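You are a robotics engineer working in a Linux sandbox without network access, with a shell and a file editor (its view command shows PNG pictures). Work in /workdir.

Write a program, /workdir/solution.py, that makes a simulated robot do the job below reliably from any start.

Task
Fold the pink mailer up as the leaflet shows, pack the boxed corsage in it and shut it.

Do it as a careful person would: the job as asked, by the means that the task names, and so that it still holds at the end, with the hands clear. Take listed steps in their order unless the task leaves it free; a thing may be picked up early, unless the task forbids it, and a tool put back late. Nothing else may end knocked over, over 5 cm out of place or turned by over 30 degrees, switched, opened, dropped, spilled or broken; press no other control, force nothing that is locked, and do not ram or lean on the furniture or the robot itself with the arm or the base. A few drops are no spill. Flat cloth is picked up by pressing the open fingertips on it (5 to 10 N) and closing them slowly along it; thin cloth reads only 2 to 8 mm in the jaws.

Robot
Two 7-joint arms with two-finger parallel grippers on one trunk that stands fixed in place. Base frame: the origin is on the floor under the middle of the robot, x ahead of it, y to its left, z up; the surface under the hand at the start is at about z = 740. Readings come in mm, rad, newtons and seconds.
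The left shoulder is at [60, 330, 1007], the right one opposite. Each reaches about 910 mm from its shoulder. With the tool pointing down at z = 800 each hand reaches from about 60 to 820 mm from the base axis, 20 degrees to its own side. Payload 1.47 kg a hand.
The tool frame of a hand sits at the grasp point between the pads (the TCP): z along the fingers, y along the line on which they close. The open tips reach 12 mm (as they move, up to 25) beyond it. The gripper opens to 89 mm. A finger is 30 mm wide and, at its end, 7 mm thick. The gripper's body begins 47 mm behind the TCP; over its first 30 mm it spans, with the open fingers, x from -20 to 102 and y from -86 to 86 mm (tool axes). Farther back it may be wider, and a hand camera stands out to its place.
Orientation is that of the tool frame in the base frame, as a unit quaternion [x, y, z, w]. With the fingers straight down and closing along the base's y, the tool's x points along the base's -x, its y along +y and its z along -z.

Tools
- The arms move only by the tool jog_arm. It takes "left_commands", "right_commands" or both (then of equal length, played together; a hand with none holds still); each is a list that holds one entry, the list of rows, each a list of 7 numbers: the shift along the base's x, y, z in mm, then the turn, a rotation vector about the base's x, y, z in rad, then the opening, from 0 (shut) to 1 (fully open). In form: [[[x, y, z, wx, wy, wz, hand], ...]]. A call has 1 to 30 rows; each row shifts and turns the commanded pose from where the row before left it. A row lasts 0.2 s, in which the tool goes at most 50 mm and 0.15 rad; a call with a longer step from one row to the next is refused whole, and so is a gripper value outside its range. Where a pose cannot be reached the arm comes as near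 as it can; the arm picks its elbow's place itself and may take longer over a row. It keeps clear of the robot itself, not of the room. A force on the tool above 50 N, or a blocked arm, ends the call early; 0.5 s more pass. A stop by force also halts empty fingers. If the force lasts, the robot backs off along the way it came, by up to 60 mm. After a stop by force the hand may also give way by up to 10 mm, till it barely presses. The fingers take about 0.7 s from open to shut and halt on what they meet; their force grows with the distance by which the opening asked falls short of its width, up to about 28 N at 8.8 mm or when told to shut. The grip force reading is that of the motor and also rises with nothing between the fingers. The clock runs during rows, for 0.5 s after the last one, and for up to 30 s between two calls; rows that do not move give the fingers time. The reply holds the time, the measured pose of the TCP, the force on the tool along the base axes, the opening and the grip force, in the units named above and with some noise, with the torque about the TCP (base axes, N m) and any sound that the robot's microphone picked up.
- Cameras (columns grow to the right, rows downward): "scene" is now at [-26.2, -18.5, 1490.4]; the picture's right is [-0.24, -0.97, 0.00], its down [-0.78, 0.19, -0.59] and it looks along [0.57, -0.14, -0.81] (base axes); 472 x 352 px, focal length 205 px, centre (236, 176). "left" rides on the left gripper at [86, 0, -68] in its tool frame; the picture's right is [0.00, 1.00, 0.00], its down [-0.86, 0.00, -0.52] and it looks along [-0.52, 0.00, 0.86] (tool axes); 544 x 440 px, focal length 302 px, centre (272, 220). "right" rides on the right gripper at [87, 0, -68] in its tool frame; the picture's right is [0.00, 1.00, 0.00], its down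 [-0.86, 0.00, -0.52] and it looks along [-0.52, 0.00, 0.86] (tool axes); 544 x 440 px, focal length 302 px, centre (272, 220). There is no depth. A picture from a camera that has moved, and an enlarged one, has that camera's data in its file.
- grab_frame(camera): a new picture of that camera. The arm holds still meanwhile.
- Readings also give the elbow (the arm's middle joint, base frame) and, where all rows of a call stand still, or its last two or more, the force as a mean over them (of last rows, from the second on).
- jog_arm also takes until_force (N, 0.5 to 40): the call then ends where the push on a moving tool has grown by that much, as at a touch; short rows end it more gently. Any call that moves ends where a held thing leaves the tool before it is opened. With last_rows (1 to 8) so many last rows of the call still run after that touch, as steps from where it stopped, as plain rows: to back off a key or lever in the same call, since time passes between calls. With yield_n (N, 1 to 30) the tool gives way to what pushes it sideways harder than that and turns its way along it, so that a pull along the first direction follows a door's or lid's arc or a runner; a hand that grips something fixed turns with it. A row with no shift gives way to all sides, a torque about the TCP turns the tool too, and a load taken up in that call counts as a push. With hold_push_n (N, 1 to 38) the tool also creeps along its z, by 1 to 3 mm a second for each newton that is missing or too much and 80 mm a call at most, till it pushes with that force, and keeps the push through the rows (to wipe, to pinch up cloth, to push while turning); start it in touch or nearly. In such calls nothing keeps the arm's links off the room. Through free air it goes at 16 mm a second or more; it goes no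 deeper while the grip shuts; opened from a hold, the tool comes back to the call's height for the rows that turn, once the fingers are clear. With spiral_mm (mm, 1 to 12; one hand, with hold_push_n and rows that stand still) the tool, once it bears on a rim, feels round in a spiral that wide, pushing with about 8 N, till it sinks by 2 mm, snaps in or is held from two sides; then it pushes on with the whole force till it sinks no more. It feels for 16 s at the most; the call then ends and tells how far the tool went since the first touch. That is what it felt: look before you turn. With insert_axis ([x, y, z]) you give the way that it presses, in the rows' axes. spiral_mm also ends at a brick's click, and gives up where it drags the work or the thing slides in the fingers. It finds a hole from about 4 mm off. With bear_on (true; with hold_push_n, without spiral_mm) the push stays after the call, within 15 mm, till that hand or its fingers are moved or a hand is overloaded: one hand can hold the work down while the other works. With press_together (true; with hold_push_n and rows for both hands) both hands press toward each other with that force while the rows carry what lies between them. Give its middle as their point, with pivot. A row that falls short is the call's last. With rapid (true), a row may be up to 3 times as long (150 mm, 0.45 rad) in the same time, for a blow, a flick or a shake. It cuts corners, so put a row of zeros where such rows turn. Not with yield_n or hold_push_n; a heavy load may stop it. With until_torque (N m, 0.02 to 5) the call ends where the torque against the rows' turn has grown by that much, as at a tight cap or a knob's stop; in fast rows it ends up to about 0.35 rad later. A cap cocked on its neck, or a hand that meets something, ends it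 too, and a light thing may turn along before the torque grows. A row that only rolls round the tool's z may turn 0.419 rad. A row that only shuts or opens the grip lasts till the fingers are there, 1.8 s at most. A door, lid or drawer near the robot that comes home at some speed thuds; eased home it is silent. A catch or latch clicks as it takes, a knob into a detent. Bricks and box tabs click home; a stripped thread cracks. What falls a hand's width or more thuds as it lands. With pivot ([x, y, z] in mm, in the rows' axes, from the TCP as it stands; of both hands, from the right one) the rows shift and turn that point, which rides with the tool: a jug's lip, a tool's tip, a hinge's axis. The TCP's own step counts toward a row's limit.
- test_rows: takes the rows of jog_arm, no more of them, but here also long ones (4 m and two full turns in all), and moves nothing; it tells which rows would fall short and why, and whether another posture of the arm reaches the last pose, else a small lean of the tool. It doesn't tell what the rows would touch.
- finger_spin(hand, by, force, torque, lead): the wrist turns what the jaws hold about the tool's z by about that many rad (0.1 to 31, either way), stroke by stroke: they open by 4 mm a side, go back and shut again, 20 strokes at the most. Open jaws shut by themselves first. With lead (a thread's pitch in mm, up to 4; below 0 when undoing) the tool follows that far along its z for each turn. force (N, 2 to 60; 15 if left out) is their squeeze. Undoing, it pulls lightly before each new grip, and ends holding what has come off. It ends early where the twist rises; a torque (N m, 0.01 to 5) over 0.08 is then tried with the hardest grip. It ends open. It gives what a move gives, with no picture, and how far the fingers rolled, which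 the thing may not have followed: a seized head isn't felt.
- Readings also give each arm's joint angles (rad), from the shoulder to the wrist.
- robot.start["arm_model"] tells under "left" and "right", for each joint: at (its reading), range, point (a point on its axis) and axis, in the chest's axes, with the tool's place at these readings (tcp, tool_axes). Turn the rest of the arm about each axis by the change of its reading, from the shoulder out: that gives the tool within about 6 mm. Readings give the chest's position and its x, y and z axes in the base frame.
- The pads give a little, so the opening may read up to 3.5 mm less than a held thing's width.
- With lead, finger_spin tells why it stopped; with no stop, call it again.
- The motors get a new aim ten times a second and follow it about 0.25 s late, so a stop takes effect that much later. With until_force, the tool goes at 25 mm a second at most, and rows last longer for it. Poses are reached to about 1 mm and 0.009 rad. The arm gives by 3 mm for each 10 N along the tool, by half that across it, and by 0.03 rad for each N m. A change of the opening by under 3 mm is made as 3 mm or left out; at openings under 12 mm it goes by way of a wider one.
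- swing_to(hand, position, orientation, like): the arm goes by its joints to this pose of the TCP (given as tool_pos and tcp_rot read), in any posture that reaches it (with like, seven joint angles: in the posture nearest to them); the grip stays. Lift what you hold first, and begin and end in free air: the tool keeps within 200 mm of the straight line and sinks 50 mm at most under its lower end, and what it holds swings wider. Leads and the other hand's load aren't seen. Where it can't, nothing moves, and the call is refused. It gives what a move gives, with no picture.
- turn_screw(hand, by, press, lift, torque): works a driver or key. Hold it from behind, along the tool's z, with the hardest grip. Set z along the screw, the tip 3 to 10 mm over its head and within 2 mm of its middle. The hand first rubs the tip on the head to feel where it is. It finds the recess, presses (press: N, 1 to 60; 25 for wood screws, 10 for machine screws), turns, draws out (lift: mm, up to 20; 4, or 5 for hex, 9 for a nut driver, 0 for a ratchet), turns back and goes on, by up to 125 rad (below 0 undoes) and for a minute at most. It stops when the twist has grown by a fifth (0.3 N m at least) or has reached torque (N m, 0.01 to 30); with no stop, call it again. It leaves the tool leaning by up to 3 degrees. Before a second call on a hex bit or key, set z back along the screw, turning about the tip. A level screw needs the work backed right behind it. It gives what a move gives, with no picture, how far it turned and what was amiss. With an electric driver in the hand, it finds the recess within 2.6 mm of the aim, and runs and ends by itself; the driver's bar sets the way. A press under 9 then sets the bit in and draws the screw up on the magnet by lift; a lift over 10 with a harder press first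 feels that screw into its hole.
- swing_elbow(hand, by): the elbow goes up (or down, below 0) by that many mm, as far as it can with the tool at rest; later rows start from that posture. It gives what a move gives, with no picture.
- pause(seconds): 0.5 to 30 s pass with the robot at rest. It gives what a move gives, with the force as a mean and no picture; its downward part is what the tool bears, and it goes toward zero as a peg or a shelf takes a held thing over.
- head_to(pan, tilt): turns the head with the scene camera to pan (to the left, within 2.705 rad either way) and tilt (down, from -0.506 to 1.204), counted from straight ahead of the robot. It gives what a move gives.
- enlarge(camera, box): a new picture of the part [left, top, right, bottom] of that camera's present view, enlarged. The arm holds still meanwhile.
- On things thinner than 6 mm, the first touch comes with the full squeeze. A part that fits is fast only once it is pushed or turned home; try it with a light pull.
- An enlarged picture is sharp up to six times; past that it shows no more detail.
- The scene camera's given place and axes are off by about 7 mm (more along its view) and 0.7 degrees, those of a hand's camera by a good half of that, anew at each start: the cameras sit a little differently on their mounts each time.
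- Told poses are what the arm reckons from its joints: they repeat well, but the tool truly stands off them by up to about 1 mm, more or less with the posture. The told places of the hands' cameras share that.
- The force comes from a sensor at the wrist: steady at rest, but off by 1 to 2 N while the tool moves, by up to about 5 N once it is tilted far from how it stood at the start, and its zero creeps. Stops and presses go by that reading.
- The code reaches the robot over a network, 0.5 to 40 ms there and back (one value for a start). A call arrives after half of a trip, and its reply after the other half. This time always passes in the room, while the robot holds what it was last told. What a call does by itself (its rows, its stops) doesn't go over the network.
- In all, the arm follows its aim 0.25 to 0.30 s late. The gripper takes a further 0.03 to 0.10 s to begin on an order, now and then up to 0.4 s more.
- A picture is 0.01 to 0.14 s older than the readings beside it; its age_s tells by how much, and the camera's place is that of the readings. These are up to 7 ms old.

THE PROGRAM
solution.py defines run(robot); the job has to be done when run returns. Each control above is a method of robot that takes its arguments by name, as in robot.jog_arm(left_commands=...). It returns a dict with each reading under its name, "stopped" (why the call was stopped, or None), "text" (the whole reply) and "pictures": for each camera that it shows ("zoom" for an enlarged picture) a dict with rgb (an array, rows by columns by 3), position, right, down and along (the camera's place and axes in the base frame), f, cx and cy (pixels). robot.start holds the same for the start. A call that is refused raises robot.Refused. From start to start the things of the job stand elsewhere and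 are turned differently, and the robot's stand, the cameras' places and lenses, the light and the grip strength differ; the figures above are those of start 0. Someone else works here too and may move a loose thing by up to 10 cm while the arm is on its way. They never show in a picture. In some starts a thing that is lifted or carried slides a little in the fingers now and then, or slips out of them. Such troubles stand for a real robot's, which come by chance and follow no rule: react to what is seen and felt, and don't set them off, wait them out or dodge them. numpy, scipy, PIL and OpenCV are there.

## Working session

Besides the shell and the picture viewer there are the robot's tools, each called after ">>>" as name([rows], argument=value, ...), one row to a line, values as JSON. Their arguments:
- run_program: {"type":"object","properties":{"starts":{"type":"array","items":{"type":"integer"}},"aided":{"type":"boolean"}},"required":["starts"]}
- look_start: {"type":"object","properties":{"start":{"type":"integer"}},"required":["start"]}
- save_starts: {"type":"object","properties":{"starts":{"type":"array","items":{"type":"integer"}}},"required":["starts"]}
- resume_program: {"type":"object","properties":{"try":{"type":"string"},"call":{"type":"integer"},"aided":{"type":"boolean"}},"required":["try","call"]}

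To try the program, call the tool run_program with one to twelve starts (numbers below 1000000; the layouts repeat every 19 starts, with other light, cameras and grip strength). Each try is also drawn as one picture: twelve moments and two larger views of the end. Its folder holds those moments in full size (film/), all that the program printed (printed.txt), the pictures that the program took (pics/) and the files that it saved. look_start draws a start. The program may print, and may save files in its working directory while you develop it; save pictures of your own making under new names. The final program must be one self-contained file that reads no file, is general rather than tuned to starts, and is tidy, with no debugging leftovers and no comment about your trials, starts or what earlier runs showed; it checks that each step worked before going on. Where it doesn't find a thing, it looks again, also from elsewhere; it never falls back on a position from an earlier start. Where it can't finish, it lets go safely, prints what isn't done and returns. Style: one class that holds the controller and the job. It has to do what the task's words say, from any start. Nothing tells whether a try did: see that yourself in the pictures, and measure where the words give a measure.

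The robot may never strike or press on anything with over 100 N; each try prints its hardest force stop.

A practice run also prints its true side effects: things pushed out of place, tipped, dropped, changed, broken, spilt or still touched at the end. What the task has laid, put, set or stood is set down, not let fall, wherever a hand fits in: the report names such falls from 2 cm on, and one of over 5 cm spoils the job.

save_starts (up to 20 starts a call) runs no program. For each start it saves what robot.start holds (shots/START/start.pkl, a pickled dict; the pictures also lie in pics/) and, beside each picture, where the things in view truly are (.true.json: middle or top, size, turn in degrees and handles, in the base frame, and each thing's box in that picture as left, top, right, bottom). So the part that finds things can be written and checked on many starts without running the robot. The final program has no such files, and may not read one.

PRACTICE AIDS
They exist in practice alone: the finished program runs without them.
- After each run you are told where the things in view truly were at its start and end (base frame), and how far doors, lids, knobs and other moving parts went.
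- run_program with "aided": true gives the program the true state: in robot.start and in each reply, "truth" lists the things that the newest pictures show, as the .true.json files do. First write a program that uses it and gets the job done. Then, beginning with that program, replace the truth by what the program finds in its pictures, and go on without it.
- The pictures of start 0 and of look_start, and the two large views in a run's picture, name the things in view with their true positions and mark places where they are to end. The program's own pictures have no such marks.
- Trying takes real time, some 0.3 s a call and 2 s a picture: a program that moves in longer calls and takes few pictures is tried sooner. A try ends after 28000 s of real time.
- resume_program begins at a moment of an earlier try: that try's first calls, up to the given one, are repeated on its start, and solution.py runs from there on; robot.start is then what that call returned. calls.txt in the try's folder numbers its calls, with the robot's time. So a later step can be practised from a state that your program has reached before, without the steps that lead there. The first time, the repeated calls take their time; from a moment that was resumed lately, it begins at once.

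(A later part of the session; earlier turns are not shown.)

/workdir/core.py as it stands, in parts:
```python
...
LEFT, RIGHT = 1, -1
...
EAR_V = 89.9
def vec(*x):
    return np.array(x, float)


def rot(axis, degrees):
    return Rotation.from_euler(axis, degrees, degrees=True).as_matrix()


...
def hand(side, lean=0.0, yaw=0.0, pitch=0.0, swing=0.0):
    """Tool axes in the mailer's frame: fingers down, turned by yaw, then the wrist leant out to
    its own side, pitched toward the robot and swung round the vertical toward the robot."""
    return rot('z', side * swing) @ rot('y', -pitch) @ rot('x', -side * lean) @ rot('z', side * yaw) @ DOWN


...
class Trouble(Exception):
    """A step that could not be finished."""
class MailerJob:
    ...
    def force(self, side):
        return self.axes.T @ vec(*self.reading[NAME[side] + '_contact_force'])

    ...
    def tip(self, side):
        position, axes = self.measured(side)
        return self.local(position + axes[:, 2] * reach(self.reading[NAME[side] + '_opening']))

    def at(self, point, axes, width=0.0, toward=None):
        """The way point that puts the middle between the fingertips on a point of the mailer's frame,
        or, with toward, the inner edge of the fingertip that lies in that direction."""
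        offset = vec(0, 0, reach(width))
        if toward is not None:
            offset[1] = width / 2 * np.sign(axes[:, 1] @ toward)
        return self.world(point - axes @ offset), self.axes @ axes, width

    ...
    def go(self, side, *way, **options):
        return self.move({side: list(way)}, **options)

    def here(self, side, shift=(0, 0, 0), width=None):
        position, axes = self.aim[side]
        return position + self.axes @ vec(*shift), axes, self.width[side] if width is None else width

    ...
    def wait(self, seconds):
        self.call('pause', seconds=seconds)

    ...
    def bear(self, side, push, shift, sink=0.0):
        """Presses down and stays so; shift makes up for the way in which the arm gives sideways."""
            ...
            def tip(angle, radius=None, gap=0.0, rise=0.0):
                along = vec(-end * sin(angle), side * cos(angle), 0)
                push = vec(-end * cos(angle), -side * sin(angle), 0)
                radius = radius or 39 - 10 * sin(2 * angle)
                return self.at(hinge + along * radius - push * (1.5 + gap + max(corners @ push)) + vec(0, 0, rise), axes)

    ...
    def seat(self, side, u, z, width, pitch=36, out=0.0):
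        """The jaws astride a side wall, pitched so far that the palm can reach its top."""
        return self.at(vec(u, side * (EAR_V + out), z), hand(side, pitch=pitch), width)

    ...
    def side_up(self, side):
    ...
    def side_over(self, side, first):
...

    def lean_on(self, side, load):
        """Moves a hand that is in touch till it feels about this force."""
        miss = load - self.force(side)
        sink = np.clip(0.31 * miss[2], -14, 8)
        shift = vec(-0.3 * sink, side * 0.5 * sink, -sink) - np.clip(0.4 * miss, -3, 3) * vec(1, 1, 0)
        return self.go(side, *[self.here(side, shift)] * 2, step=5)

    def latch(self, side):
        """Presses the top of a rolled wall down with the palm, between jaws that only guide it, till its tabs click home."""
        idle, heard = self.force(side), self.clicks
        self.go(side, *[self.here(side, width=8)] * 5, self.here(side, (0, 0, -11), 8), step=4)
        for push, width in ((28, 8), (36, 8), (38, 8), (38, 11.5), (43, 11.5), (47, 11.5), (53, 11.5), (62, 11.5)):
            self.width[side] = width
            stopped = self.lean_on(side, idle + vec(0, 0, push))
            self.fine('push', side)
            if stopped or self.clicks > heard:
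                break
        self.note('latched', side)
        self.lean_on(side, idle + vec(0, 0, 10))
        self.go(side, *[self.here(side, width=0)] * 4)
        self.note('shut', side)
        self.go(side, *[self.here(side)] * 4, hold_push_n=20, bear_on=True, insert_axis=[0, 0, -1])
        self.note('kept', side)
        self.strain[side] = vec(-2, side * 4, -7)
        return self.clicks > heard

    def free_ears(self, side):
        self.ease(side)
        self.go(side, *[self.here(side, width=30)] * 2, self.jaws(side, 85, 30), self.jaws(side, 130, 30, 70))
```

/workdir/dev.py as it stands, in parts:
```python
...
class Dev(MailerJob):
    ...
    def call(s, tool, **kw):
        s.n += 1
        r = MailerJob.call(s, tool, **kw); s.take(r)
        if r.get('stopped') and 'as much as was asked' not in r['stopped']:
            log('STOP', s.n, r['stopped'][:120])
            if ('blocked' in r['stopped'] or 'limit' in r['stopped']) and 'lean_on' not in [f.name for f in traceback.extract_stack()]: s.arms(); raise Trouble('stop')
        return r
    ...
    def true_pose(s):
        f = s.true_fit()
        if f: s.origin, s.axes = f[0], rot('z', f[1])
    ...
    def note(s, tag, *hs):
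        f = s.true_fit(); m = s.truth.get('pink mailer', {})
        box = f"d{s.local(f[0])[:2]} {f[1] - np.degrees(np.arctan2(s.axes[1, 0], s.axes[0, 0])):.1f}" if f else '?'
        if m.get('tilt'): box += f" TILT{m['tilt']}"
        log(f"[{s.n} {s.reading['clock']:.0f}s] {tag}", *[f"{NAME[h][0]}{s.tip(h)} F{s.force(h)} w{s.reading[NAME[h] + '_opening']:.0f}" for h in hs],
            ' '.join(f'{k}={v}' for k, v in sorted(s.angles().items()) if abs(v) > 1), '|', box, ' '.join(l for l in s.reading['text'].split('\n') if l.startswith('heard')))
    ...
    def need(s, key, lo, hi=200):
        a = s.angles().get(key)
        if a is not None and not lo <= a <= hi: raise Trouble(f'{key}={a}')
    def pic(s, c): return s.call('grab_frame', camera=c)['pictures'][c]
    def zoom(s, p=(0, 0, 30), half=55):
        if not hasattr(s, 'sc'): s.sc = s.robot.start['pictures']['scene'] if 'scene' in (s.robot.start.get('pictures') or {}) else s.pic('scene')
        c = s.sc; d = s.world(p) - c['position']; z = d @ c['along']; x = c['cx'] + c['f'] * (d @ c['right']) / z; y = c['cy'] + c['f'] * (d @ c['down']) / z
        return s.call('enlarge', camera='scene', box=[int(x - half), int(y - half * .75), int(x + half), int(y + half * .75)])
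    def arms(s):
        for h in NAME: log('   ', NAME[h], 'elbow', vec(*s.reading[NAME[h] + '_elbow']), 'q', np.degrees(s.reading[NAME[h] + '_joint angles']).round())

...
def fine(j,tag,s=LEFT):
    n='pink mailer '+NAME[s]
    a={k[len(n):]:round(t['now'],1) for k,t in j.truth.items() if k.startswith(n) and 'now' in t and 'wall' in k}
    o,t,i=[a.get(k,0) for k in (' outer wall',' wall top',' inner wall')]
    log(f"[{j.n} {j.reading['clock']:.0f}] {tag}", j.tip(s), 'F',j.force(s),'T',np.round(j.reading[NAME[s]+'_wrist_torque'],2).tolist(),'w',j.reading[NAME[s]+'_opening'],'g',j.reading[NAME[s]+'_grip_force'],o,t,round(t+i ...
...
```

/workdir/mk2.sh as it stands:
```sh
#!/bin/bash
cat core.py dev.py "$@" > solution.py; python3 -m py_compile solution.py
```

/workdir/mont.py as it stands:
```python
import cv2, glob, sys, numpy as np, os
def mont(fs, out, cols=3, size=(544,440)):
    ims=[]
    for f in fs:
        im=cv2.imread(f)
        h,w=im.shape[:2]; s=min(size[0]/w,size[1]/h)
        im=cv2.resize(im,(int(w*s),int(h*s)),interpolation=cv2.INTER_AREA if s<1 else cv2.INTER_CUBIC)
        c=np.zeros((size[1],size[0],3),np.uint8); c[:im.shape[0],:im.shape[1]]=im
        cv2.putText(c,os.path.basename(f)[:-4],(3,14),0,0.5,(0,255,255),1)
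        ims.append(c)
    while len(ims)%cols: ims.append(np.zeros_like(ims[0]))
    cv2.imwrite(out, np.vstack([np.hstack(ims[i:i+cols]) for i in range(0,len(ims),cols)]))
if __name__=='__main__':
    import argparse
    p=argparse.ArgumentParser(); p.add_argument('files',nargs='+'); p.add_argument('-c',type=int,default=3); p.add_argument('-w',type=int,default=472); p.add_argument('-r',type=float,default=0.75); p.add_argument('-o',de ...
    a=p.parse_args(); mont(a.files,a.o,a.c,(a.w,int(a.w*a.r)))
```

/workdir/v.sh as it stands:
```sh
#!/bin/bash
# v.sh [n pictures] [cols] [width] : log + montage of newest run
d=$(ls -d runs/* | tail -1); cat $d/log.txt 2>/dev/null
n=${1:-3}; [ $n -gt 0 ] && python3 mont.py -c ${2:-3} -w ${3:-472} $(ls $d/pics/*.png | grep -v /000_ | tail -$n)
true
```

>>> resume_program(try="049_start3", call=92, aided=true)

```text
start 3: the program ran to its end; ended at 222 s after 18 calls; force stops 0; side effects: mailer is still touched; mailer right front ear is still touched; mailer right back ear is still touched; mailer right side is still touched; mailer left side is still touched; mailer left roll is still touched; picture: runs/062_start3/film.png
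truly, at the start (base frame, mm): pink mailer middle [344.0, 89.0, 741.0], turned -97.0 degrees; boxed corsage middle [502.0, -124.0, 757.0], turned 157.0 degrees; pink mailer inside top [348.0, 88.0, 743.0], turned -97.0 degrees; pink mailer right back ear middle [413.0, -36.0, 741.0], turned to 0.0 degrees (shut 90.0, open 0.0); pink mailer right lid wing middle [501.0, -35.0, 741.0], turned to 0.0 degrees (shut 90.0, open 0.0); pink mailer right inner wall middle [320.0, -98.0, 741.0], turned to 0.0 degrees (shut 90.0, open 0.0); pink mailer right wall top middle [324.0, -66.0, 741.0], turned to 0.0 degrees (shut 90.0, open 0.0); pink mailer right outer wall middle [328.0, -33.0, 741.0], turned to -0.0 degrees (shut 90.0, open 0.0); pink mailer left inner wall middle [367.0, 275.0, 741.0], turned to 0.0 degrees (shut 90.0, open 0.0); pink mailer left wall top middle [363.0, 243.0, 741.0], turned to 0.0 degrees (shut 90.0, open 0.0); pink mailer left outer wall middle [359.0, 211.0, 741.0], turned to -0.0 degrees (shut 90.0, open 0.0); pink mailer left back ear middle [442.0, 192.0, 741.0], turned to 0.0 degrees (shut 90.0, open 0.0); pink mailer left front ear middle [274.0, 213.0, 741.0], turned to -0.0 degrees (shut 90.0, open 0.0); pink mailer lid middle [513.0, 67.0, 741.0], turned to -0.0 degrees (shut 90.0, open 0.0); pink mailer back wall middle [429.0, 78.0, 741.0], turned to -0.0 degrees (shut 90.0, open 0.0); pink mailer left lid wing middle [527.0, 170.0, 741.0], turned to 0.0 degrees (shut 90.0, open 0.0)
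truly, at the end (base frame, mm): pink mailer middle [352.0, 99.0, 741.0], turned -93.0 degrees; boxed corsage middle [502.0, -124.0, 757.0], turned 157.0 degrees; pink mailer inside top [356.0, 99.0, 743.0], turned -93.0 degrees; pink mailer left inner wall middle [357.0, 186.0, 772.0], turned to 92.0 degrees (shut 90.0, open 0.0); pink mailer left outer wall middle [357.0, 192.0, 771.0], turned to 90.0 degrees (shut 90.0, open 0.0); pink mailer left wall top middle [357.0, 189.0, 801.0], turned to 88.5 degrees (shut 90.0, open 0.0); pink mailer right front ear middle [316.0, 11.0, 769.0], turned to 90.1 degrees (shut 90.0, open 0.0); pink mailer right back ear middle [378.0, 8.0, 769.0], turned to 90.2 degrees (shut 90.0, open 0.0); pink mailer right outer wall middle [345.0, -24.0, 742.0], turned to 0.3 degrees (shut 90.0, open 0.0); pink mailer left front ear middle [326.0, 191.0, 769.0], turned to 89.6 degrees (shut 90.0, open 0.0); pink mailer right wall top middle [344.0, -56.0, 742.0], turned to 0.3 degrees (shut 90.0, open 0.0); pink mailer left lid wing middle [408.0, 200.0, 856.0], turned to -1.4 degrees (shut 90.0, open 0.0); pink mailer back wall middle [408.0, 96.0, 771.0], turned to 91.1 degrees (shut 90.0, open 0.0); pink mailer right inner wall middle [342.0, -89.0, 742.0], turned to 0.2 degrees (shut 90.0, open 0.0); pink mailer front wall middle [296.0, 102.0, 771.0], turned to 91.3 degrees (shut 90.0, open 0.0); pink mailer lid middle [402.0, 97.0, 855.0], turned to 4.7 degrees (shut 90.0, open 0.0)
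truly, parts that move: pink mailer right back ear turns from 90 (shut) to 0 (open) degrees: 0 at the start, 0 to 90.3 on the way, 90.2 at the end; pink mailer right lid wing turns from 90 (shut) to 0 (open) degrees: 0 at the start, 0 to 0 on the way, 0 at the end; pink mailer right inner wall turns from 90 (shut) to 0 (open) degrees: 0 at the start, 0 to 0.2 on the way, 0.2 at the end; pink mailer right wall top turns from 90 (shut) to 0 (open) degrees: 0 at the start, 0 to 0.3 on the way, 0.3 at the end; pink mailer right outer wall turns from 90 (shut) to 0 (open) degrees: -0 at the start, -0 to 0.4 on the way, 0.3 at the end; pink mailer left inner wall turns from 90 (shut) to 0 (open) degrees: 0 at the start, 0 to 126.1 on the way, 92 at the end; pink mailer left wall top turns from 90 (shut) to 0 (open) degrees: 0 at the start, 0 to 88.5 on the way, 88.5 at the end; pink mailer left outer wall turns from 90 (shut) to 0 (open) degrees: -0 at the start, -0 to 90.6 on the way, 90 at the end
```

```bash
cd /workdir && ./v.sh 0 | grep -v ^OFF
```

```text
[94 205s] start l[26.2 89.  30.7] F[-1.5 -0.6  1. ] w9 r[  0.3 -90.1   4.9] F[-1.7 -0.6 24.7] w3 bw=91 fw=92 lfe=90 lid=5 liw=123 llw=-2 low=90 lwt=55 rbe=90 rfe=90 | d[0. 0.] 0.0 
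[95 207] rolled [28.5 95.2 33.6] F [ 0.4 -5.4 -0.4] T [-0.1, 0.08, 0.03] w 25.9 g 2.2 90.5 52.8 176.5 other [-0.9  0.3 23.3] 
[96 208] touch [28.8 94.8 24.9] F [-0.5 -5.3  6.3] T [-0.05, 0.21, 0.1] w 25.5 g 1.8 90.5 53.6 176.8 other [-1.2  0.5 23.8] 
[97 209] push 25 [28.4 94.7 23.2] F [-1.9 -2.8 17.6] T [-0.01, 0.79, 0.07] w 25.5 g 0.8 90.5 55.2 177.1 other [-0.8  0.8 23.4] 
[98 210] push 19 [28.  94.  22.2] F [-2.  -3.7 14.9] T [-0.23, 0.86, -0.14] w 19.6 g 3.6 90.5 58.6 179.5 other [-0.7  0.6 23.5] 
[99 211] push 19 [28.1 93.8 21.5] F [-2.1 -5.2 25. ] T [-0.17, 1.04, -0.02] w 19.2 g 2.5 90.1 67.5 180.0 other [-0.5  0.8 23.1] 
[100 212] push 19 [27.7 93.6 20.5] F [-2.4 -3.2 32.4] T [-0.17, 1.38, -0.03] w 19.2 g 1.9 90.0 69.1 180.1 other [-0.3  0.9 22.8] 
[101 213] push 27 [27.4 93.9 20.1] F [-1.8  0.4 35.4] T [-0.04, 1.73, -0.02] w 27.3 g 0.1 89.9 69.4 178.8 other [-0.5  0.8 22.8] 
[102 214] push 27 [27.3 94.  20. ] F [-1.4 -2.1 36.4] T [0.02, 1.8, 0.08] w 27.3 g 0.1 89.9 69.4 178.8 other [-0.5  0.9 22.8] 
[103 215] push 27 [27.  94.  19.6] F [ 2.4  0.6 35. ] T [-0.03, 1.86, -0.43] w 27.3 g 0.0 89.9 69.5 178.8 other [-1.9 -0.2 26. ] 
[104 216] push 19 [27.3 93.1 19.3] F [-6.6 -3.7 47. ] T [-0.1, 2.19, -0.19] w 19.6 g 1.2 89.9 69.4 178.8 other [-0.2  1.2 22.4] 
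[105 217] push 16 [27.3 92.7 19.4] F [ 0.4 -6.3 31.8] T [-0.43, 1.96, -0.24] w 17.8 g 6.3 89.9 69.3 178.8 other [-0.3  0.9 22.6] 
[106 218] push 13 [27.4 92.2 19.4] F [ -2.1 -10.6  38.1] T [-0.27, 2.11, 0.11] w 15.0 g 6.4 89.9 70.4 180.1 other [ 0.6  1.9 21.4] 
[107 219] push 10 [27.3 92.  19.2] F [-1.7 -9.5 35.7] T [-0.7, 2.07, -0.03] w 15.0 g 15.2 90.0 70.6 180.1 other [-0.2  1.1 22.5] 
[108 220] push 27 [27.2 93.3 19.3] F [-2.5 -0.6 48.8] T [0.01, 2.42, -0.32] w 27.3 g 0.0 89.7 72.4 179.0 other [ 0.1  1.2 22.1] 
[109 221] push 27 [27.3 93.8 19.4] F [-1.4  0.1 44.5] T [-0.02, 2.18, 0.08] w 27.3 g 0.0 89.6 72.9 179.0 other [-0.4  1.2 22.4] 
[110 222] push 13 [27.6 92.2 17.8] F [  1.9 -12.2  26.1] T [-0.17, 1.83, 0.23] w 16.1 g 5.8 90.0 88.4 180.4 other [-0.4  1.2 22.8] heard: click, click
```

```bash
cd /workdir
python3 - <<'EOF'
s=open('core.py').read()
a=s.index('    def latch'); b=s.index('    def free_ears')
s=s[:a]+'''    def latch(self, side):
        """Presses the top of a pinched wall down with the palm, while the inner finger works its tabs into their slots."""
        idle, heard = self.force(side), self.clicks
        middle = self.tip(side)[1]

        def pad(z, roll, width):
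            return self.at(vec(28, middle - side * 4.5, z), rot('x', side * roll) @ hand(side, pitch=36), width, vec(0, -side, 0))

        self.go(side, *[pad(31, 0, 13)] * 2, pad(31, 5, 19), *[pad(31, 10, 25)] * 2, pad(20, 10, 25), step=4)
        working = [step for push in (38, 39, 41, 42, 44) for step in ((push, 27), (push + 2, 27), (push, 13))]
        for push, width in [(18, 25), (18, 19), (27, 19), (35, 15)] + working:
            self.width[side] = width
            stopped = self.lean_on(side, idle + vec(0, -side * max(0.8 * (22 - width), 0), push))
            self.fine('push', side)
            if stopped or self.clicks > heard:
                break
        self.go(side, pad(27, 10, 25), pad(31, 5, 19), pad(31, 0, 13), *[self.seat(side, 28, 31, 0, out=side * middle - EAR_V)] * 5)
        self.note('pinched', side, -side)
        return self.clicks > heard

    def keep(self, side):
        """Holds the mailer down by the wall that this hand pinches."""
        self.bear(side, 20, vec(-2, side * 3, 0))

'''+s[b:]
open('core.py','w').write(s)
EOF
cat > t3.py <<'EOF'
START=92
def main(j):
    j.strain[RIGHT]=vec(-1.5,-5,-8.7); j.width[RIGHT]=0; j.width[LEFT]=0
    j.pic('left'); j.true_pose(); j.wait(1); j.note('start',LEFT,RIGHT)
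    if not j.latch(LEFT): raise Trouble('no latch')
    j.keep(LEFT)
    j.free_ears(RIGHT); j.note('freed',LEFT,RIGHT); j.zoom()
    j.side_up(RIGHT); j.note('up',LEFT,RIGHT); j.zoom(); j.need('row',30)
    j.side_over(RIGHT,False); j.zoom(); j.need('rwt',45)
    j.latch(RIGHT); j.zoom(); j.arms()
EOF
./mk2.sh t3.py
```

```text
(no output)
```

>>> resume_program(try="049_start3", call=92, aided=true)

```text
start 3: the program ran to its end; ended at 215 s after 9 calls; force stops 1, the hardest at 50 N; side effects: mailer is still touched; mailer right front ear is still touched; mailer right back ear is still touched; mailer right side is still touched; mailer left side is still touched; mailer left inner is still touched; picture: runs/063_start3/film.png
truly, at the start (base frame, mm): pink mailer middle [344.0, 89.0, 741.0], turned -97.0 degrees; boxed corsage middle [502.0, -124.0, 757.0], turned 157.0 degrees; pink mailer inside top [348.0, 88.0, 743.0], turned -97.0 degrees; pink mailer right back ear middle [413.0, -36.0, 741.0], turned to 0.0 degrees (shut 90.0, open 0.0); pink mailer right lid wing middle [501.0, -35.0, 741.0], turned to 0.0 degrees (shut 90.0, open 0.0); pink mailer right inner wall middle [320.0, -98.0, 741.0], turned to 0.0 degrees (shut 90.0, open 0.0); pink mailer right wall top middle [324.0, -66.0, 741.0], turned to 0.0 degrees (shut 90.0, open 0.0); pink mailer right outer wall middle [328.0, -33.0, 741.0], turned to -0.0 degrees (shut 90.0, open 0.0); pink mailer left inner wall middle [367.0, 275.0, 741.0], turned to 0.0 degrees (shut 90.0, open 0.0); pink mailer left wall top middle [363.0, 243.0, 741.0], turned to 0.0 degrees (shut 90.0, open 0.0); pink mailer left outer wall middle [359.0, 211.0, 741.0], turned to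 -0.0 degrees (shut 90.0, open 0.0); pink mailer left back ear middle [442.0, 192.0, 741.0], turned to 0.0 degrees (shut 90.0, open 0.0); pink mailer left front ear middle [274.0, 213.0, 741.0], turned to -0.0 degrees (shut 90.0, open 0.0); pink mailer lid middle [513.0, 67.0, 741.0], turned to -0.0 degrees (shut 90.0, open 0.0); pink mailer back wall middle [429.0, 78.0, 741.0], turned to -0.0 degrees (shut 90.0, open 0.0); pink mailer left lid wing middle [527.0, 170.0, 741.0], turned to 0.0 degrees (shut 90.0, open 0.0)
truly, at the end (base frame, mm): pink mailer middle [352.0, 99.0, 743.0], turned -93.0 degrees; boxed corsage middle [502.0, -124.0, 757.0], turned 157.0 degrees; pink mailer inside top [356.0, 99.0, 744.0], turned -93.0 degrees; pink mailer left inner wall middle [357.0, 185.0, 777.0], turned to 119.8 degrees (shut 90.0, open 0.0); pink mailer left wall top middle [357.0, 188.0, 804.0], turned to 59.7 degrees (shut 90.0, open 0.0); pink mailer left outer wall middle [357.0, 191.0, 773.0], turned to 90.4 degrees (shut 90.0, open 0.0); pink mailer right front ear middle [317.0, 10.0, 769.0], turned to 89.9 degrees (shut 90.0, open 0.0); pink mailer right back ear middle [379.0, 7.0, 769.0], turned to 90.0 degrees (shut 90.0, open 0.0); pink mailer right outer wall middle [346.0, -24.0, 742.0], turned to 0.7 degrees (shut 90.0, open 0.0); pink mailer left front ear middle [326.0, 190.0, 771.0], turned to 89.9 degrees (shut 90.0, open 0.0); pink mailer right wall top middle [344.0, -57.0, 742.0], turned to 0.3 degrees (shut 90.0, open 0.0); pink mailer left lid wing middle [408.0, 199.0, 858.0], turned to -1.4 degrees (shut 90.0, open 0.0); pink mailer back wall middle [408.0, 96.0, 772.0], turned to 90.7 degrees (shut 90.0, open 0.0); pink mailer right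 inner wall middle [343.0, -89.0, 742.0], turned to 0.2 degrees (shut 90.0, open 0.0); pink mailer front wall middle [296.0, 101.0, 772.0], turned to 91.1 degrees (shut 90.0, open 0.0); pink mailer lid middle [403.0, 95.0, 856.0], turned to 4.7 degrees (shut 90.0, open 0.0)
truly, parts that move: pink mailer right back ear turns from 90 (shut) to 0 (open) degrees: 0 at the start, 0 to 90.3 on the way, 90 at the end; pink mailer right lid wing turns from 90 (shut) to 0 (open) degrees: 0 at the start, 0 to 0 on the way, 0 at the end; pink mailer right inner wall turns from 90 (shut) to 0 (open) degrees: 0 at the start, 0 to 0.2 on the way, 0.2 at the end; pink mailer right wall top turns from 90 (shut) to 0 (open) degrees: 0 at the start, 0 to 0.3 on the way, 0.3 at the end; pink mailer right outer wall turns from 90 (shut) to 0 (open) degrees: -0 at the start, -0 to 0.7 on the way, 0.7 at the end; pink mailer left inner wall turns from 90 (shut) to 0 (open) degrees: 0 at the start, 0 to 126.1 on the way, 119.8 at the end; pink mailer left wall top turns from 90 (shut) to 0 (open) degrees: 0 at the start, 0 to 69.1 on the way, 59.7 at the end; pink mailer left outer wall turns from 90 (shut) to 0 (open) degrees: -0 at the start, -0 to 90.6 on the way, 90.4 at the end
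```

```bash
cd /workdir && ./v.sh 6 | grep -v ^OFF
```

```text
[94 205s] start l[26.2 89.  30.7] F[-1.6 -0.4  1. ] w9 r[  0.3 -90.1   4.9] F[-1.5 -0.6 24.5] w3 bw=91 fw=92 lfe=90 lid=5 liw=123 llw=-2 low=90 lwt=55 rbe=90 rfe=90 | d[0. 0.] 0.0 
[96 208] push [28.7 94.7 23.2] F [-2.1 -2.  18.4] T [-0.07, 0.81, 0.0] w 25.5 g 0.8 90.5 55.5 177.4 other [-0.6  1.  22.9] 
[97 210] push [28.8 94.  22.8] F [-0.2 -3.5 14.7] T [-0.24, 0.92, -0.15] w 19.9 g 3.9 90.5 58.6 179.5 other [-1.   0.2 23.7] 
[98 210] push [28.6 93.6 21.6] F [-2.5 -4.8 26.7] T [-0.18, 1.1, -0.02] w 19.2 g 2.3 90.1 68.3 180.0 other [-0.6  0.6 23.3] 
[99 211] push [28.6 92.9 21.2] F [-1.2 -9.  29.6] T [-0.35, 1.22, -0.07] w 17.1 g 5.0 90.0 69.1 180.0 other [-0.5  0.9 23. ] 
STOP 100 stopped in row 2 (left hand): the force on the tool passed its limit at 50 N (the readings are from after the stop); the
[100 212] push [27.3 93.9 18.3] F [0.4 0.2 7.2] T [-0.01, 0.33, 0.1] w 27.3 g 0.1 90.1 66.1 175.4 other [0.9 1.4 0.1] 
[101 215s] pinched l[28.  89.3 30.8] F[-0.1  1.7  0.9] w9 r[  1.  -90.1   5.4] F[ 0.4 -2.   1.6] w3 bw=91 fw=91 lfe=90 lid=5 liw=120 low=90 lwt=60 rbe=90 rfe=90 | d[0.4 0.4] 0.4 TILT1 
TROUBLE no latch
[101 215s] end l[28.  89.3 30.8] F[-0.1  1.7  0.9] w9 r[  1.  -90.1   5.4] F[ 0.4 -2.   1.6] w3 bw=91 fw=91 lfe=90 lid=5 liw=120 low=90 lwt=60 rbe=90 rfe=90 | d[0.4 0.4] 0.4 TILT1 
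```

```bash
cd /workdir && python3 - <<'EOF'
s=open('core.py').read()
a=s.index('    def lean_on'); b=s.index('    def keep')
s=s[:a]+'''    def lean_on(self, side, load, most):
        """Moves a hand that is in touch toward feeling this force, sinking by no more than most."""
        miss = load - self.force(side)
        sink = np.clip(0.3 * miss[2], -3, most)
        shift = vec(-0.3 * sink, side * 0.5 * sink, -sink) - np.clip(0.3 * miss, -2, 2) * vec(1, 1, 0)
        return self.go(side, *[self.here(side, shift)] * 2, step=5)

    def latch(self, side):
        """Presses the top of a pinched wall down with the palm, while the inner finger works its tabs into their slots."""
        idle, heard = self.force(side), self.clicks
        middle = self.tip(side)[1]

        def pad(z, roll, width):
            return self.at(vec(28, middle - side * 4.5, z), rot('x', side * roll) @ hand(side, pitch=36), width, vec(0, -side, 0))

        def jaws(*widths):
            return self.go(side, *[self.here(side, width=width) for width in widths for _ in range(2)])

        self.go(side, *[pad(31, 0, 13)] * 2, pad(31, 5, 19), *[pad(31, 10, 25)] * 2, pad(20, 10, 25), step=4)
        self.lean_on(side, idle + vec(0, -side * 2, 18), 5)
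        jaws(18)
        self.lean_on(side, idle + vec(0, -side * 4, 28), 3.5)
        self.fine('entry', side)
        for push in (35, 38, 40, 41, 42, 43, 44, 44, 45, 45):
            stopped = self.lean_on(side, idle + vec(0, 0, push), 1.2)
            self.fine('push', side)
            stopped = stopped or jaws(13)
            self.fine('   in', side)
            stopped = stopped or jaws(27)
            self.fine('   free', side)
            if stopped or self.clicks > heard:
                break
        self.go(side, pad(27, 10, 25), pad(31, 5, 19), pad(31, 0, 13), *[self.seat(side, 28, 31, 0, out=side * middle - EAR_V)] * 5)
        self.note('pinched', side, -side)
        return self.clicks > heard

'''+s[b:]
open('core.py','w').write(s)
s=open('dev.py').read()
s=s.replace("'lean_on' not in","'latch' not in")
open('dev.py','w').write(s)
EOF
sed -i 's/if not j.latch(LEFT):/if not (j.latch(LEFT) or j.latch(LEFT)):/; s/    j.latch(RIGHT);/    j.latch(RIGHT) or j.latch(RIGHT);/' t3.py; ./mk2.sh t3.py
```

```text
(no output)
```

>>> resume_program(try="049_start3", call=92, aided=true)

```text
start 3: the program ran to its end; ended at 270 s after 47 calls; force stops 1, the hardest at 52 N; side effects: mailer left side is still touched; mailer left inner is still touched; picture: runs/064_start3/film.png
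truly, at the start (base frame, mm): pink mailer middle [344.0, 89.0, 741.0], turned -97.0 degrees; boxed corsage middle [502.0, -124.0, 757.0], turned 157.0 degrees; pink mailer inside top [348.0, 88.0, 743.0], turned -97.0 degrees; pink mailer right back ear middle [413.0, -36.0, 741.0], turned to 0.0 degrees (shut 90.0, open 0.0); pink mailer right lid wing middle [501.0, -35.0, 741.0], turned to 0.0 degrees (shut 90.0, open 0.0); pink mailer right inner wall middle [320.0, -98.0, 741.0], turned to 0.0 degrees (shut 90.0, open 0.0); pink mailer right wall top middle [324.0, -66.0, 741.0], turned to 0.0 degrees (shut 90.0, open 0.0); pink mailer right outer wall middle [328.0, -33.0, 741.0], turned to -0.0 degrees (shut 90.0, open 0.0); pink mailer left inner wall middle [367.0, 275.0, 741.0], turned to 0.0 degrees (shut 90.0, open 0.0); pink mailer left wall top middle [363.0, 243.0, 741.0], turned to 0.0 degrees (shut 90.0, open 0.0); pink mailer left outer wall middle [359.0, 211.0, 741.0], turned to -0.0 degrees (shut 90.0, open 0.0); pink mailer left back ear middle [442.0, 192.0, 741.0], turned to 0.0 degrees (shut 90.0, open 0.0); pink mailer left front ear middle [274.0, 213.0, 741.0], turned to -0.0 degrees (shut 90.0, open 0.0); pink mailer lid middle [513.0, 67.0, 741.0], turned to -0.0 degrees (shut 90.0, open 0.0); pink mailer back wall middle [429.0, 78.0, 741.0], turned to -0.0 degrees (shut 90.0, open 0.0); pink mailer left lid wing middle [527.0, 170.0, 741.0], turned to 0.0 degrees (shut 90.0, open 0.0)
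truly, at the end (base frame, mm): pink mailer middle [353.0, 102.0, 742.0], turned -93.0 degrees; boxed corsage middle [502.0, -124.0, 757.0], turned 157.0 degrees; pink mailer inside top [357.0, 102.0, 743.0], turned -93.0 degrees; pink mailer left wall top middle [358.0, 192.0, 801.0], turned to 85.6 degrees (shut 90.0, open 0.0); pink mailer left inner wall middle [357.0, 189.0, 772.0], turned to 94.8 degrees (shut 90.0, open 0.0); pink mailer left outer wall middle [358.0, 195.0, 771.0], turned to 90.1 degrees (shut 90.0, open 0.0); pink mailer left back ear middle [389.0, 190.0, 770.0], turned to 89.6 degrees (shut 90.0, open 0.0); pink mailer left front ear middle [326.0, 194.0, 770.0], turned to 89.6 degrees (shut 90.0, open 0.0); pink mailer right inner wall middle [344.0, -57.0, 803.0], turned to 36.3 degrees (shut 90.0, open 0.0); pink mailer left lid wing middle [410.0, 203.0, 856.0], turned to -1.4 degrees (shut 90.0, open 0.0); pink mailer right lid wing middle [398.0, -4.0, 856.0], turned to 0.1 degrees (shut 90.0, open 0.0); pink mailer right wall top middle [345.0, -44.0, 774.0], turned to 1.4 degrees (shut 90.0, open 0.0); pink mailer back wall middle [409.0, 99.0, 771.0], turned to 90.4 degrees (shut 90.0, open 0.0); pink mailer front wall middle [297.0, 105.0, 771.0], turned to 90.7 degrees (shut 90.0, open 0.0); pink mailer right front ear middle [317.0, 14.0, 769.0], turned to 90.1 degrees (shut 90.0, open 0.0); pink mailer right outer wall middle [346.0, -16.0, 757.0], turned to 31.7 degrees (shut 90.0, open 0.0)
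truly, parts that move: pink mailer right back ear turns from 90 (shut) to 0 (open) degrees: 0 at the start, 0 to 90.3 on the way, 90.1 at the end; pink mailer right lid wing turns from 90 (shut) to 0 (open) degrees: 0 at the start, 0 to 1.1 on the way, 0.1 at the end; pink mailer right inner wall turns from 90 (shut) to 0 (open) degrees: 0 at the start, 0 to 76.6 on the way, 36.3 at the end; pink mailer right wall top turns from 90 (shut) to 0 (open) degrees: 0 at the start, -0.3 to 12.7 on the way, 1.4 at the end; pink mailer right outer wall turns from 90 (shut) to 0 (open) degrees: -0 at the start, -0.2 to 70.7 on the way, 31.7 at the end; pink mailer left inner wall turns from 90 (shut) to 0 (open) degrees: 0 at the start, 0 to 126.1 on the way, 94.8 at the end; pink mailer left wall top turns from 90 (shut) to 0 (open) degrees: 0 at the start, 0 to 87.6 on the way, 85.6 at the end; pink mailer left outer wall turns from 90 (shut) to 0 (open) degrees: -0 at the start, -0 to 90.6 on the way, 90.1 at the end
```

```bash
cd /workdir && ./v.sh 6 | grep -v ^OFF
```

```text
[94 205s] start l[26.2 89.  30.7] F[-1.6 -0.4  1. ] w9 r[  0.3 -90.1   4.9] F[-1.5 -0.6 24.5] w3 bw=91 fw=92 lfe=90 lid=5 liw=123 llw=-2 low=90 lwt=55 rbe=90 rfe=90 | d[0. 0.] 0.0 
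[98 210] entry [28.7 93.3 21.7] F [-1.6 -5.8 22.8] T [-0.26, 0.9, -0.07] w 18.9 g 3.6 90.3 64.3 179.8 other [-0.6  0.7 23.3] 
[99 211] push [28.7 93.3 21.3] F [-2.3 -2.8 25.6] T [-0.28, 0.99, -0.14] w 18.9 g 2.6 90.2 67.6 179.9 other [-0.6  0.8 23.1] 
[100 213]    in [28.7 91.8 21. ] F [-1.7 -3.7 24.1] T [-0.63, 1.08, -0.49] w 15.0 g 7.2 90.1 68.5 180.1 other [-0.6  0.4 23.2] 
[101 215]    free [28.3 91.7 21.6] F [-2.3  0.5  6.5] T [-0.03, 0.31, -0.05] w 26.9 g 0.4 90.1 67.0 174.0 other [-1.   0.5 23.5] 
[102 216] push [28.4 93.5 20.9] F [-3.1 -3.6 30.9] T [-0.03, 1.4, -0.04] w 26.9 g 0.5 90.0 69.3 175.7 other [-0.5  0.8 22.9] 
[103 217]    in [28.4 91.9 20.5] F [-3.  -6.1 29. ] T [-0.38, 1.48, -0.2] w 15.7 g 6.2 90.0 69.8 180.1 other [-0.4  0.9 22.7] 
[104 219]    free [27.1 91.1 20.8] F [-0.4 -0.6  4.3] T [-0.02, 0.18, -0.01] w 27.6 g 0.9 90.0 65.1 172.6 other [-0.7  0.3 23.3] 
[105 220] push [26.3 91.3 18.1] F [-5.  -9.7 29.2] T [0.18, 1.22, 0.35] w 27.6 g 1.1 89.4 72.5 173.0 other [-0.1  1.  22.3] 
[106 221]    in [26.4 90.6 17.9] F [-4.6 -9.9 30. ] T [-0.1, 1.37, 0.35] w 16.4 g 6.7 89.9 69.6 178.3 other [-0.2  1.3 22.2] 
[107 223]    free [25.8 91.1 18.4] F [ 1.8 -0.3  2.9] T [0.01, 0.24, 0.02] w 26.9 g 0.1 90.0 68.1 173.0 other [-1.   0.7 23.2] 
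[108 224] push [26.  91.5 17.3] F [-6.8 -7.5 37.6] T [0.2, 1.63, 0.29] w 26.9 g 0.0 89.7 71.2 173.7 other [ 0.2  1.6 21.7] 
[109 225]    in [26.1 90.7 17.2] F [-5.5 -9.7 32.9] T [-0.09, 1.63, 0.26] w 16.1 g 6.4 89.9 69.5 178.4 other [ 0.   1.5 21.9] 
[110 227]    free [25.1 91.  17.3] F [ 0.8 -0.7  1.5] T [0.02, 0.14, 0.02] w 26.2 g 0.5 90.0 68.1 172.9 other [-1.1  0.5 23.5] 
[111 228] push [24.2 90.7 14.4] F [-9.8 -9.4 38.3] T [0.22, 1.47, 0.24] w 26.9 g 0.9 89.3 72.6 172.9 other [ 0.3  1.4 22. ] 
[112 229]    in [24.3 89.8 14.3] F [ -8.2 -12.   32.9] T [-0.08, 1.51, 0.24] w 15.7 g 6.3 89.8 69.8 177.2 other [ 0.4  1.7 21.6] 
[113 231]    free [23.8 90.2 14.7] F [1.3 0.2 4. ] T [0.0, 0.22, -0.01] w 27.3 g 0.0 89.9 68.3 171.6 other [-0.5  0.5 23.1] 
[114 232] push [22.1 90.  10.8] F [-12.5 -14.1  44.6] T [0.41, 1.56, 0.57] w 27.3 g 0.6 89.2 74.4 171.5 other [-1.4 -0.7 25.4] 
STOP 115 stopped in row 1 (left hand): the force on the tool passed its limit at 52 N (the readings are from after the stop); the
[115 233]    in [21.9 89.5 10.7] F [-1.6 -2.1 12.5] T [0.11, 0.54, 0.06] w 23.1 g 0.1 89.7 69.7 176.4 other [-0.1 -0.2  0.7] 
[115 233]    free [21.9 89.5 10.7] F [-1.6 -2.1 12.5] T [0.11, 0.54, 0.06] w 23.1 g 0.1 89.7 69.7 176.4 other [-0.1 -0.2  0.7] 
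[116 236s] pinched l[28.9 90.7 29.6] F[0.2 0.5 1. ] w9 r[  1.6 -89.    5.5] F[ 0.4 -0.1  3.8] w3 bw=91 fw=91 lfe=90 lid=5 liw=119 low=90 lwt=61 rbe=89 rfe=89 | d[1.1 1.5] 0.1 TILT1 
[120 241] entry [27.  96.1 22.2] F [-1.9 -6.1 21.4] T [-0.29, 0.93, -0.07] w 18.9 g 3.2 90.4 80.7 180.4 other [1.4 2.7 2.4] 
[121 242] push [27.1 95.8 21.3] F [-0.4 -3.7 21.9] T [-0.27, 0.95, -0.11] w 18.9 g 2.6 90.4 87.3 180.4 other [1.2 2.8 2.3] 
[122 243]    in [27.2 94.6 20.9] F [ 0.3 -6.  19.1] T [-0.54, 1.04, -0.31] w 16.1 g 7.0 90.4 87.6 180.5 other [1.7 3.  2.2] 
[123 245]    free [26.4 93.8 21.3] F [ 0.1 -0.2  1.1] T [0.01, 0.1, 0.02] w 26.2 g 0.0 89.5 86.3 179.2 other [-0.2  0.6  3.5] 
[124 248s] pinched l[28.5 91.4 30.4] F[-0.  -0.9  1.1] w9 r[  1.7 -89.    5.1] F[0.8 0.9 3.5] w3 bw=91 fw=91 lfe=90 lid=5 liw=95 low=90 lwt=85 rbe=89 rfe=89 | d[0.9 2.1] 0.3 TILT1 
[125 250s] pressed l[29.  90.9 28.4] F[-4.5 -0.8 23.7] w9 bw=91 fw=91 lfe=90 lid=5 liw=95 low=90 lwt=85 rbe=89 rfe=89 | d[1.1 1.5] 0.1 
[128 255s] freed l[27.9 90.6 27.8] F[-0.6 -3.3 18.7] w9 r[   1.2 -156.   136. ] F[ 0.5  0.2 -0.2] w30 bw=91 fw=91 lfe=90 lid=5 liw=95 low=90 lwt=86 rbe=90 rfe=90 | d[0.1 1.4] 0.1 
[130 255s] plan right stay 6.15 best 1.72 [  -9.  -28.   49.  148.   29.   53. -158.] bw=91 fw=91 lfe=90 lid=5 liw=95 low=90 lwt=86 rbe=90 rfe=90 | d[0.2 1.4] 0.2 
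[136 263s] flicked 0.4 r[ -24.1 -144.6   58.9] F[-2.  -4.1  6.3] w65 bw=90 fw=91 lfe=90 liw=95 low=90 lwt=86 rbe=90 rfe=90 riw=60 rwt=9 | d[0. 3.] -0.2 
[137 264s] released bw=90 fw=91 lfe=90 lid=5 liw=95 low=90 lwt=86 rfe=90 riw=26 | d[0. 3.] -0.2 
[138 267s] side up r[ -9.4 -42.   89.8] F[ 0.2 -0.7  1.5] w45 bw=90 lfe=90 lid=5 liw=95 low=90 lwt=86 rbe=90 rfe=90 riw=77 row=71 rwt=13 | d[0.3 3.1] -0.3 
STOP 139 stopped in row 8 (right hand): the arm was blocked (forearm on something outside); the commanded pose is now the measure
    left elbow [  92.   352.1 1301.9] q [  69.   -9.  -46.  163. -128.   23.  -37.]
    right elbow [ 121. -421. 1284.] q [-80.  25. 123. 153. -46.  32. -98.]
TROUBLE stop
[139 270s] end l[28.8 91.3 27.8] F[-0.2 -0.2  1.4] w9 r[  -9.6 -142.6  107.7] F[0.2 0.  0.1] w34 bw=90 fw=91 lfe=90 lid=5 liw=95 low=90 lwt=86 rfe=90 riw=36 row=32 | d[0.5 2. ] 0.0 
```

```bash
cd /workdir
cat k4.py; sed -n 1,60p kin.py; grep -n "side up\|side free\|flicked\|rolled\|down\|plan" runs/049_start3/log.txt
```

```text
# offline posture check of the real steps: python3 k4.py x,y x,y ...
from k3 import *
import sys
class S(Sim):
    def look(s,*a): pass
    def note(s,t,*a):
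        if t.startswith('plan') and V: print('    ',t)
    def call(s,tool,**k):
        if tool=='swing_to':
            h=LEFT if k['hand']=='left' else RIGHT; q1=np.array(k['like'])
            F=[s.arm[h].fk(s.q[h]+(q1-s.q[h])*t) for t in np.linspace(0,1,20)]
            s.sw+=f" swing{NAME[h][0]}(dq{np.abs(np.degrees(q1-s.q[h])).max():.0f} e{max(h*f[2][3][1] for f in F):.0f})"
            s.q[h]=q1; s.upd(h); return {'stopped':None}
        if tool=='jog_arm':
            for h in NAME:
                for r in k.get(NAME[h]+'_commands',[[]])[0]:
                    p,R,_,_=s.arm[h].fk(s.q[h]); s.q[h]=s.arm[h].ik(s.q[h],p+r[:3],Rotation.from_rotvec(r[3:6]).as_matrix()@R); P=s.upd(h); s.rowsn+=1
                    s.reading[NAME[h]+'_opening']=r[6]*FULL
                    s.tr.setdefault(h,[]).append(np.r_[np.degrees(s.q[h]),h*P[3][1],h*P[4][1]])
        return {'stopped':None}
    def do(s,name,*a,**k):
        s.tr={}; s.sw=''; s.rowsn=0; getattr(s,name)(*a,**k)
        for h,t in s.tr.items():
            t=np.array(t); print(f"{name:10s}{NAME[h][0]} rows{s.rowsn:3d} q4<{t[:,3].max():.0f} q6 {t[:,5].min():.0f}..{t[:,5].max():.0f} q7 {t[:,6].min():.0f}..{t[:,6].max():.0f} |q135|<{np.abs(t[:,[0,2,4]]).max():.0f} elbow {t[:,7].min():.0f}..{t[:,7].max():.0f} wrist<{t[:,8].max():.0f}",s.sw)
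V='-v' in sys.argv
def seq(j):
    j.do('hold',LEFT,22,30,35); j.do('front_wall'); j.do('back_wall'); j.do('let_up',LEFT); j.do('hold',LEFT,0,135,20,40); j.do('back_over')
    j.do('ears',RIGHT); j.do('grip_ears',RIGHT); j.do('let_up',LEFT); j.do('ears',LEFT); j.do('side_wall',LEFT); j.do('side_wall',RIGHT)
if __name__=='__main__':
  for a in sys.argv[1:]:
    if a=='-v': continue
    x,y=map(float,a.split(',')); j=S(3); j.origin=vec(x,y,740); print('---',x,y); seq(j)
import pickle, numpy as np
from core import *
np.set_printoptions(precision=1,suppress=True,linewidth=200)
class Arm:
    def __init__(s,start,side):
        m=start['arm_model'][NAME[side]]; s.q0=np.array(m['at']); s.lim=np.array(m['range']); s.c=np.array(start['chest position'])
        s.pt=np.array(m['point'])+s.c; s.ax=np.array(m['axis']); s.ax/=np.linalg.norm(s.ax,axis=1)[:,None]; s.tcp=np.array(m['tcp'])+s.c
        s.R=Rotation.from_matrix(np.array(m['tool_axes']).T).as_matrix(); s.side=side
    def fk(s,q):
        R=np.eye(3); t=np.zeros(3); P=[];A=[]
        Q=Rotation.from_rotvec(s.ax*(q-s.q0)[:,None]).as_matrix()
        for i in range(7):
            P.append(R@s.pt[i]+t); A.append(R@s.ax[i])
            t=t+R@(s.pt[i]-Q[i]@s.pt[i]); R=R@Q[i]
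        return R@s.tcp+t,R@s.R,np.array(P),np.array(A)
    def jac(s,q):
        p,R,P,A=s.fk(q); return p,R,np.vstack([np.cross(A,p-P).T/1000,A.T]),P,A
    def ik(s,q,p1,R1,n=30,W=None):
        W=np.eye(7) if W is None else np.diag(W)
        for i in range(n):
            p,R,J,P,A=s.jac(q); e=np.r_[(p1-p)/1000,Rotation.from_matrix(R1@R.T).as_rotvec()]
            if np.linalg.norm(e)<1e-4: break
            q=q+W@J.T@np.linalg.solve(J@W@J.T+1e-5*np.eye(6),e)
        return q
    def follow(s,q,p1,R1,n=20,W=None):
        p,R,_,_=s.fk(q); rv=Rotation.from_matrix(R1@R.T).as_rotvec()
        for t in np.linspace(0,1,n+1)[1:]: q=s.ik(q,p+(p1-p)*t,Rotation.from_rotvec(rv*t).as_matrix()@R,W=W)
        return q
class Fake:
    def __init__(s,i): s.start=pickle.load(open(f'shots/{i}/start.pkl','rb'))
if __name__=='__main__':
    r=Fake(3); j=MailerJob(r); j.origin=vec(344,89,740); j.axes=rot('z',-7)
    a=Arm(r.start,RIGHT); print(a.fk(a.q0)[2], r.start['right_elbow'], np.degrees(a.lim))
    q=a.follow(a.q0,*j.at(vec(-75,-90,150),hand(RIGHT,yaw=90),FULL)[:2]); print(np.degrees(q),a.fk(q)[2][3],'obs [46 -10 14 139 3 51 -26] 51 -322 1304')
    a=Arm(r.start,LEFT)
    q=a.follow(a.q0,*j.at(vec(35,100,130),hand(LEFT,35))[:2]); q=a.follow(q,*j.at(vec(35,55,4),hand(LEFT,35))[:2]); print(np.degrees(q),a.fk(q)[2][3],'obs [110 -47 -111 153 -30 18 -164] 183 528 1193')
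    q=a.follow(q,*j.at(vec(0,130,5),hand(LEFT,45))[:2]); print(np.degrees(q),a.fk(q)[2][3],'obs [78 -77 -110 153 -55 44 -162] 47 623 1058')
2:[48 89s] plan right stay 8.31 best 0.61 [-42. -45.  60. 157.  85.  76. 148.] bw=80 fw=80 lid=8 tf=2 | d[0. 0.] 0.0 
6:[59 125s] plan right stay 3.81 best 0.13 [ -21.  -24.   69.  136.   20.   50. -144.] bw=74 rbe=91 rfe=93 | d[0. 0.] 0.0 
11:[76 169s] plan left stay 5.21 best 0.55 [  59.  -53.  -52.  158.  -40.   66. -143.] bw=74 fw=74 lfe=93 lid=7 rbe=91 rfe=93 | d[0. 0.] 0.0 
12:[82 183s] flicked 0.6 l[-23.5 143.2  59.8] F[-0.5  3.8  6.7] w66 bw=73 fw=74 lbe=92 lfe=93 liw=64 lwt=8 rbe=91 rfe=93 | d[-0.  -2.3] 0.3 
14:[84 187s] side up l[-8.9 39.9 90. ] F[0.5 0.6 1.4] w45 fw=74 lbe=92 lfe=93 lid=7 liw=76 low=73 lwt=13 rbe=91 rfe=93 | d[-0.1 -2.4] 0.2 
15:[85 190s] side free bw=73 fw=74 lid=7 liw=36 low=33 rbe=91 rfe=93 | d[-0.  -2.3] 0.3 
18:[89 195s] rolled l[-6.4 84.1 68.9] F[ 1.4 -0.3  2.9] w34 fw=74 lbe=92 lfe=93 liw=78 low=88 lwt=12 rbe=91 rfe=91 | d[ 0.2 -0.3] -0.1 
20:[91 199s] down l[-7.6 77.6 31.1] F[-1.  -1.6  2.3] w34 fw=92 lbe=92 lfe=93 liw=131 llw=-2 low=90 lwt=12 rbe=90 rfe=90 | d[0.2 0.5] -0.1 
```

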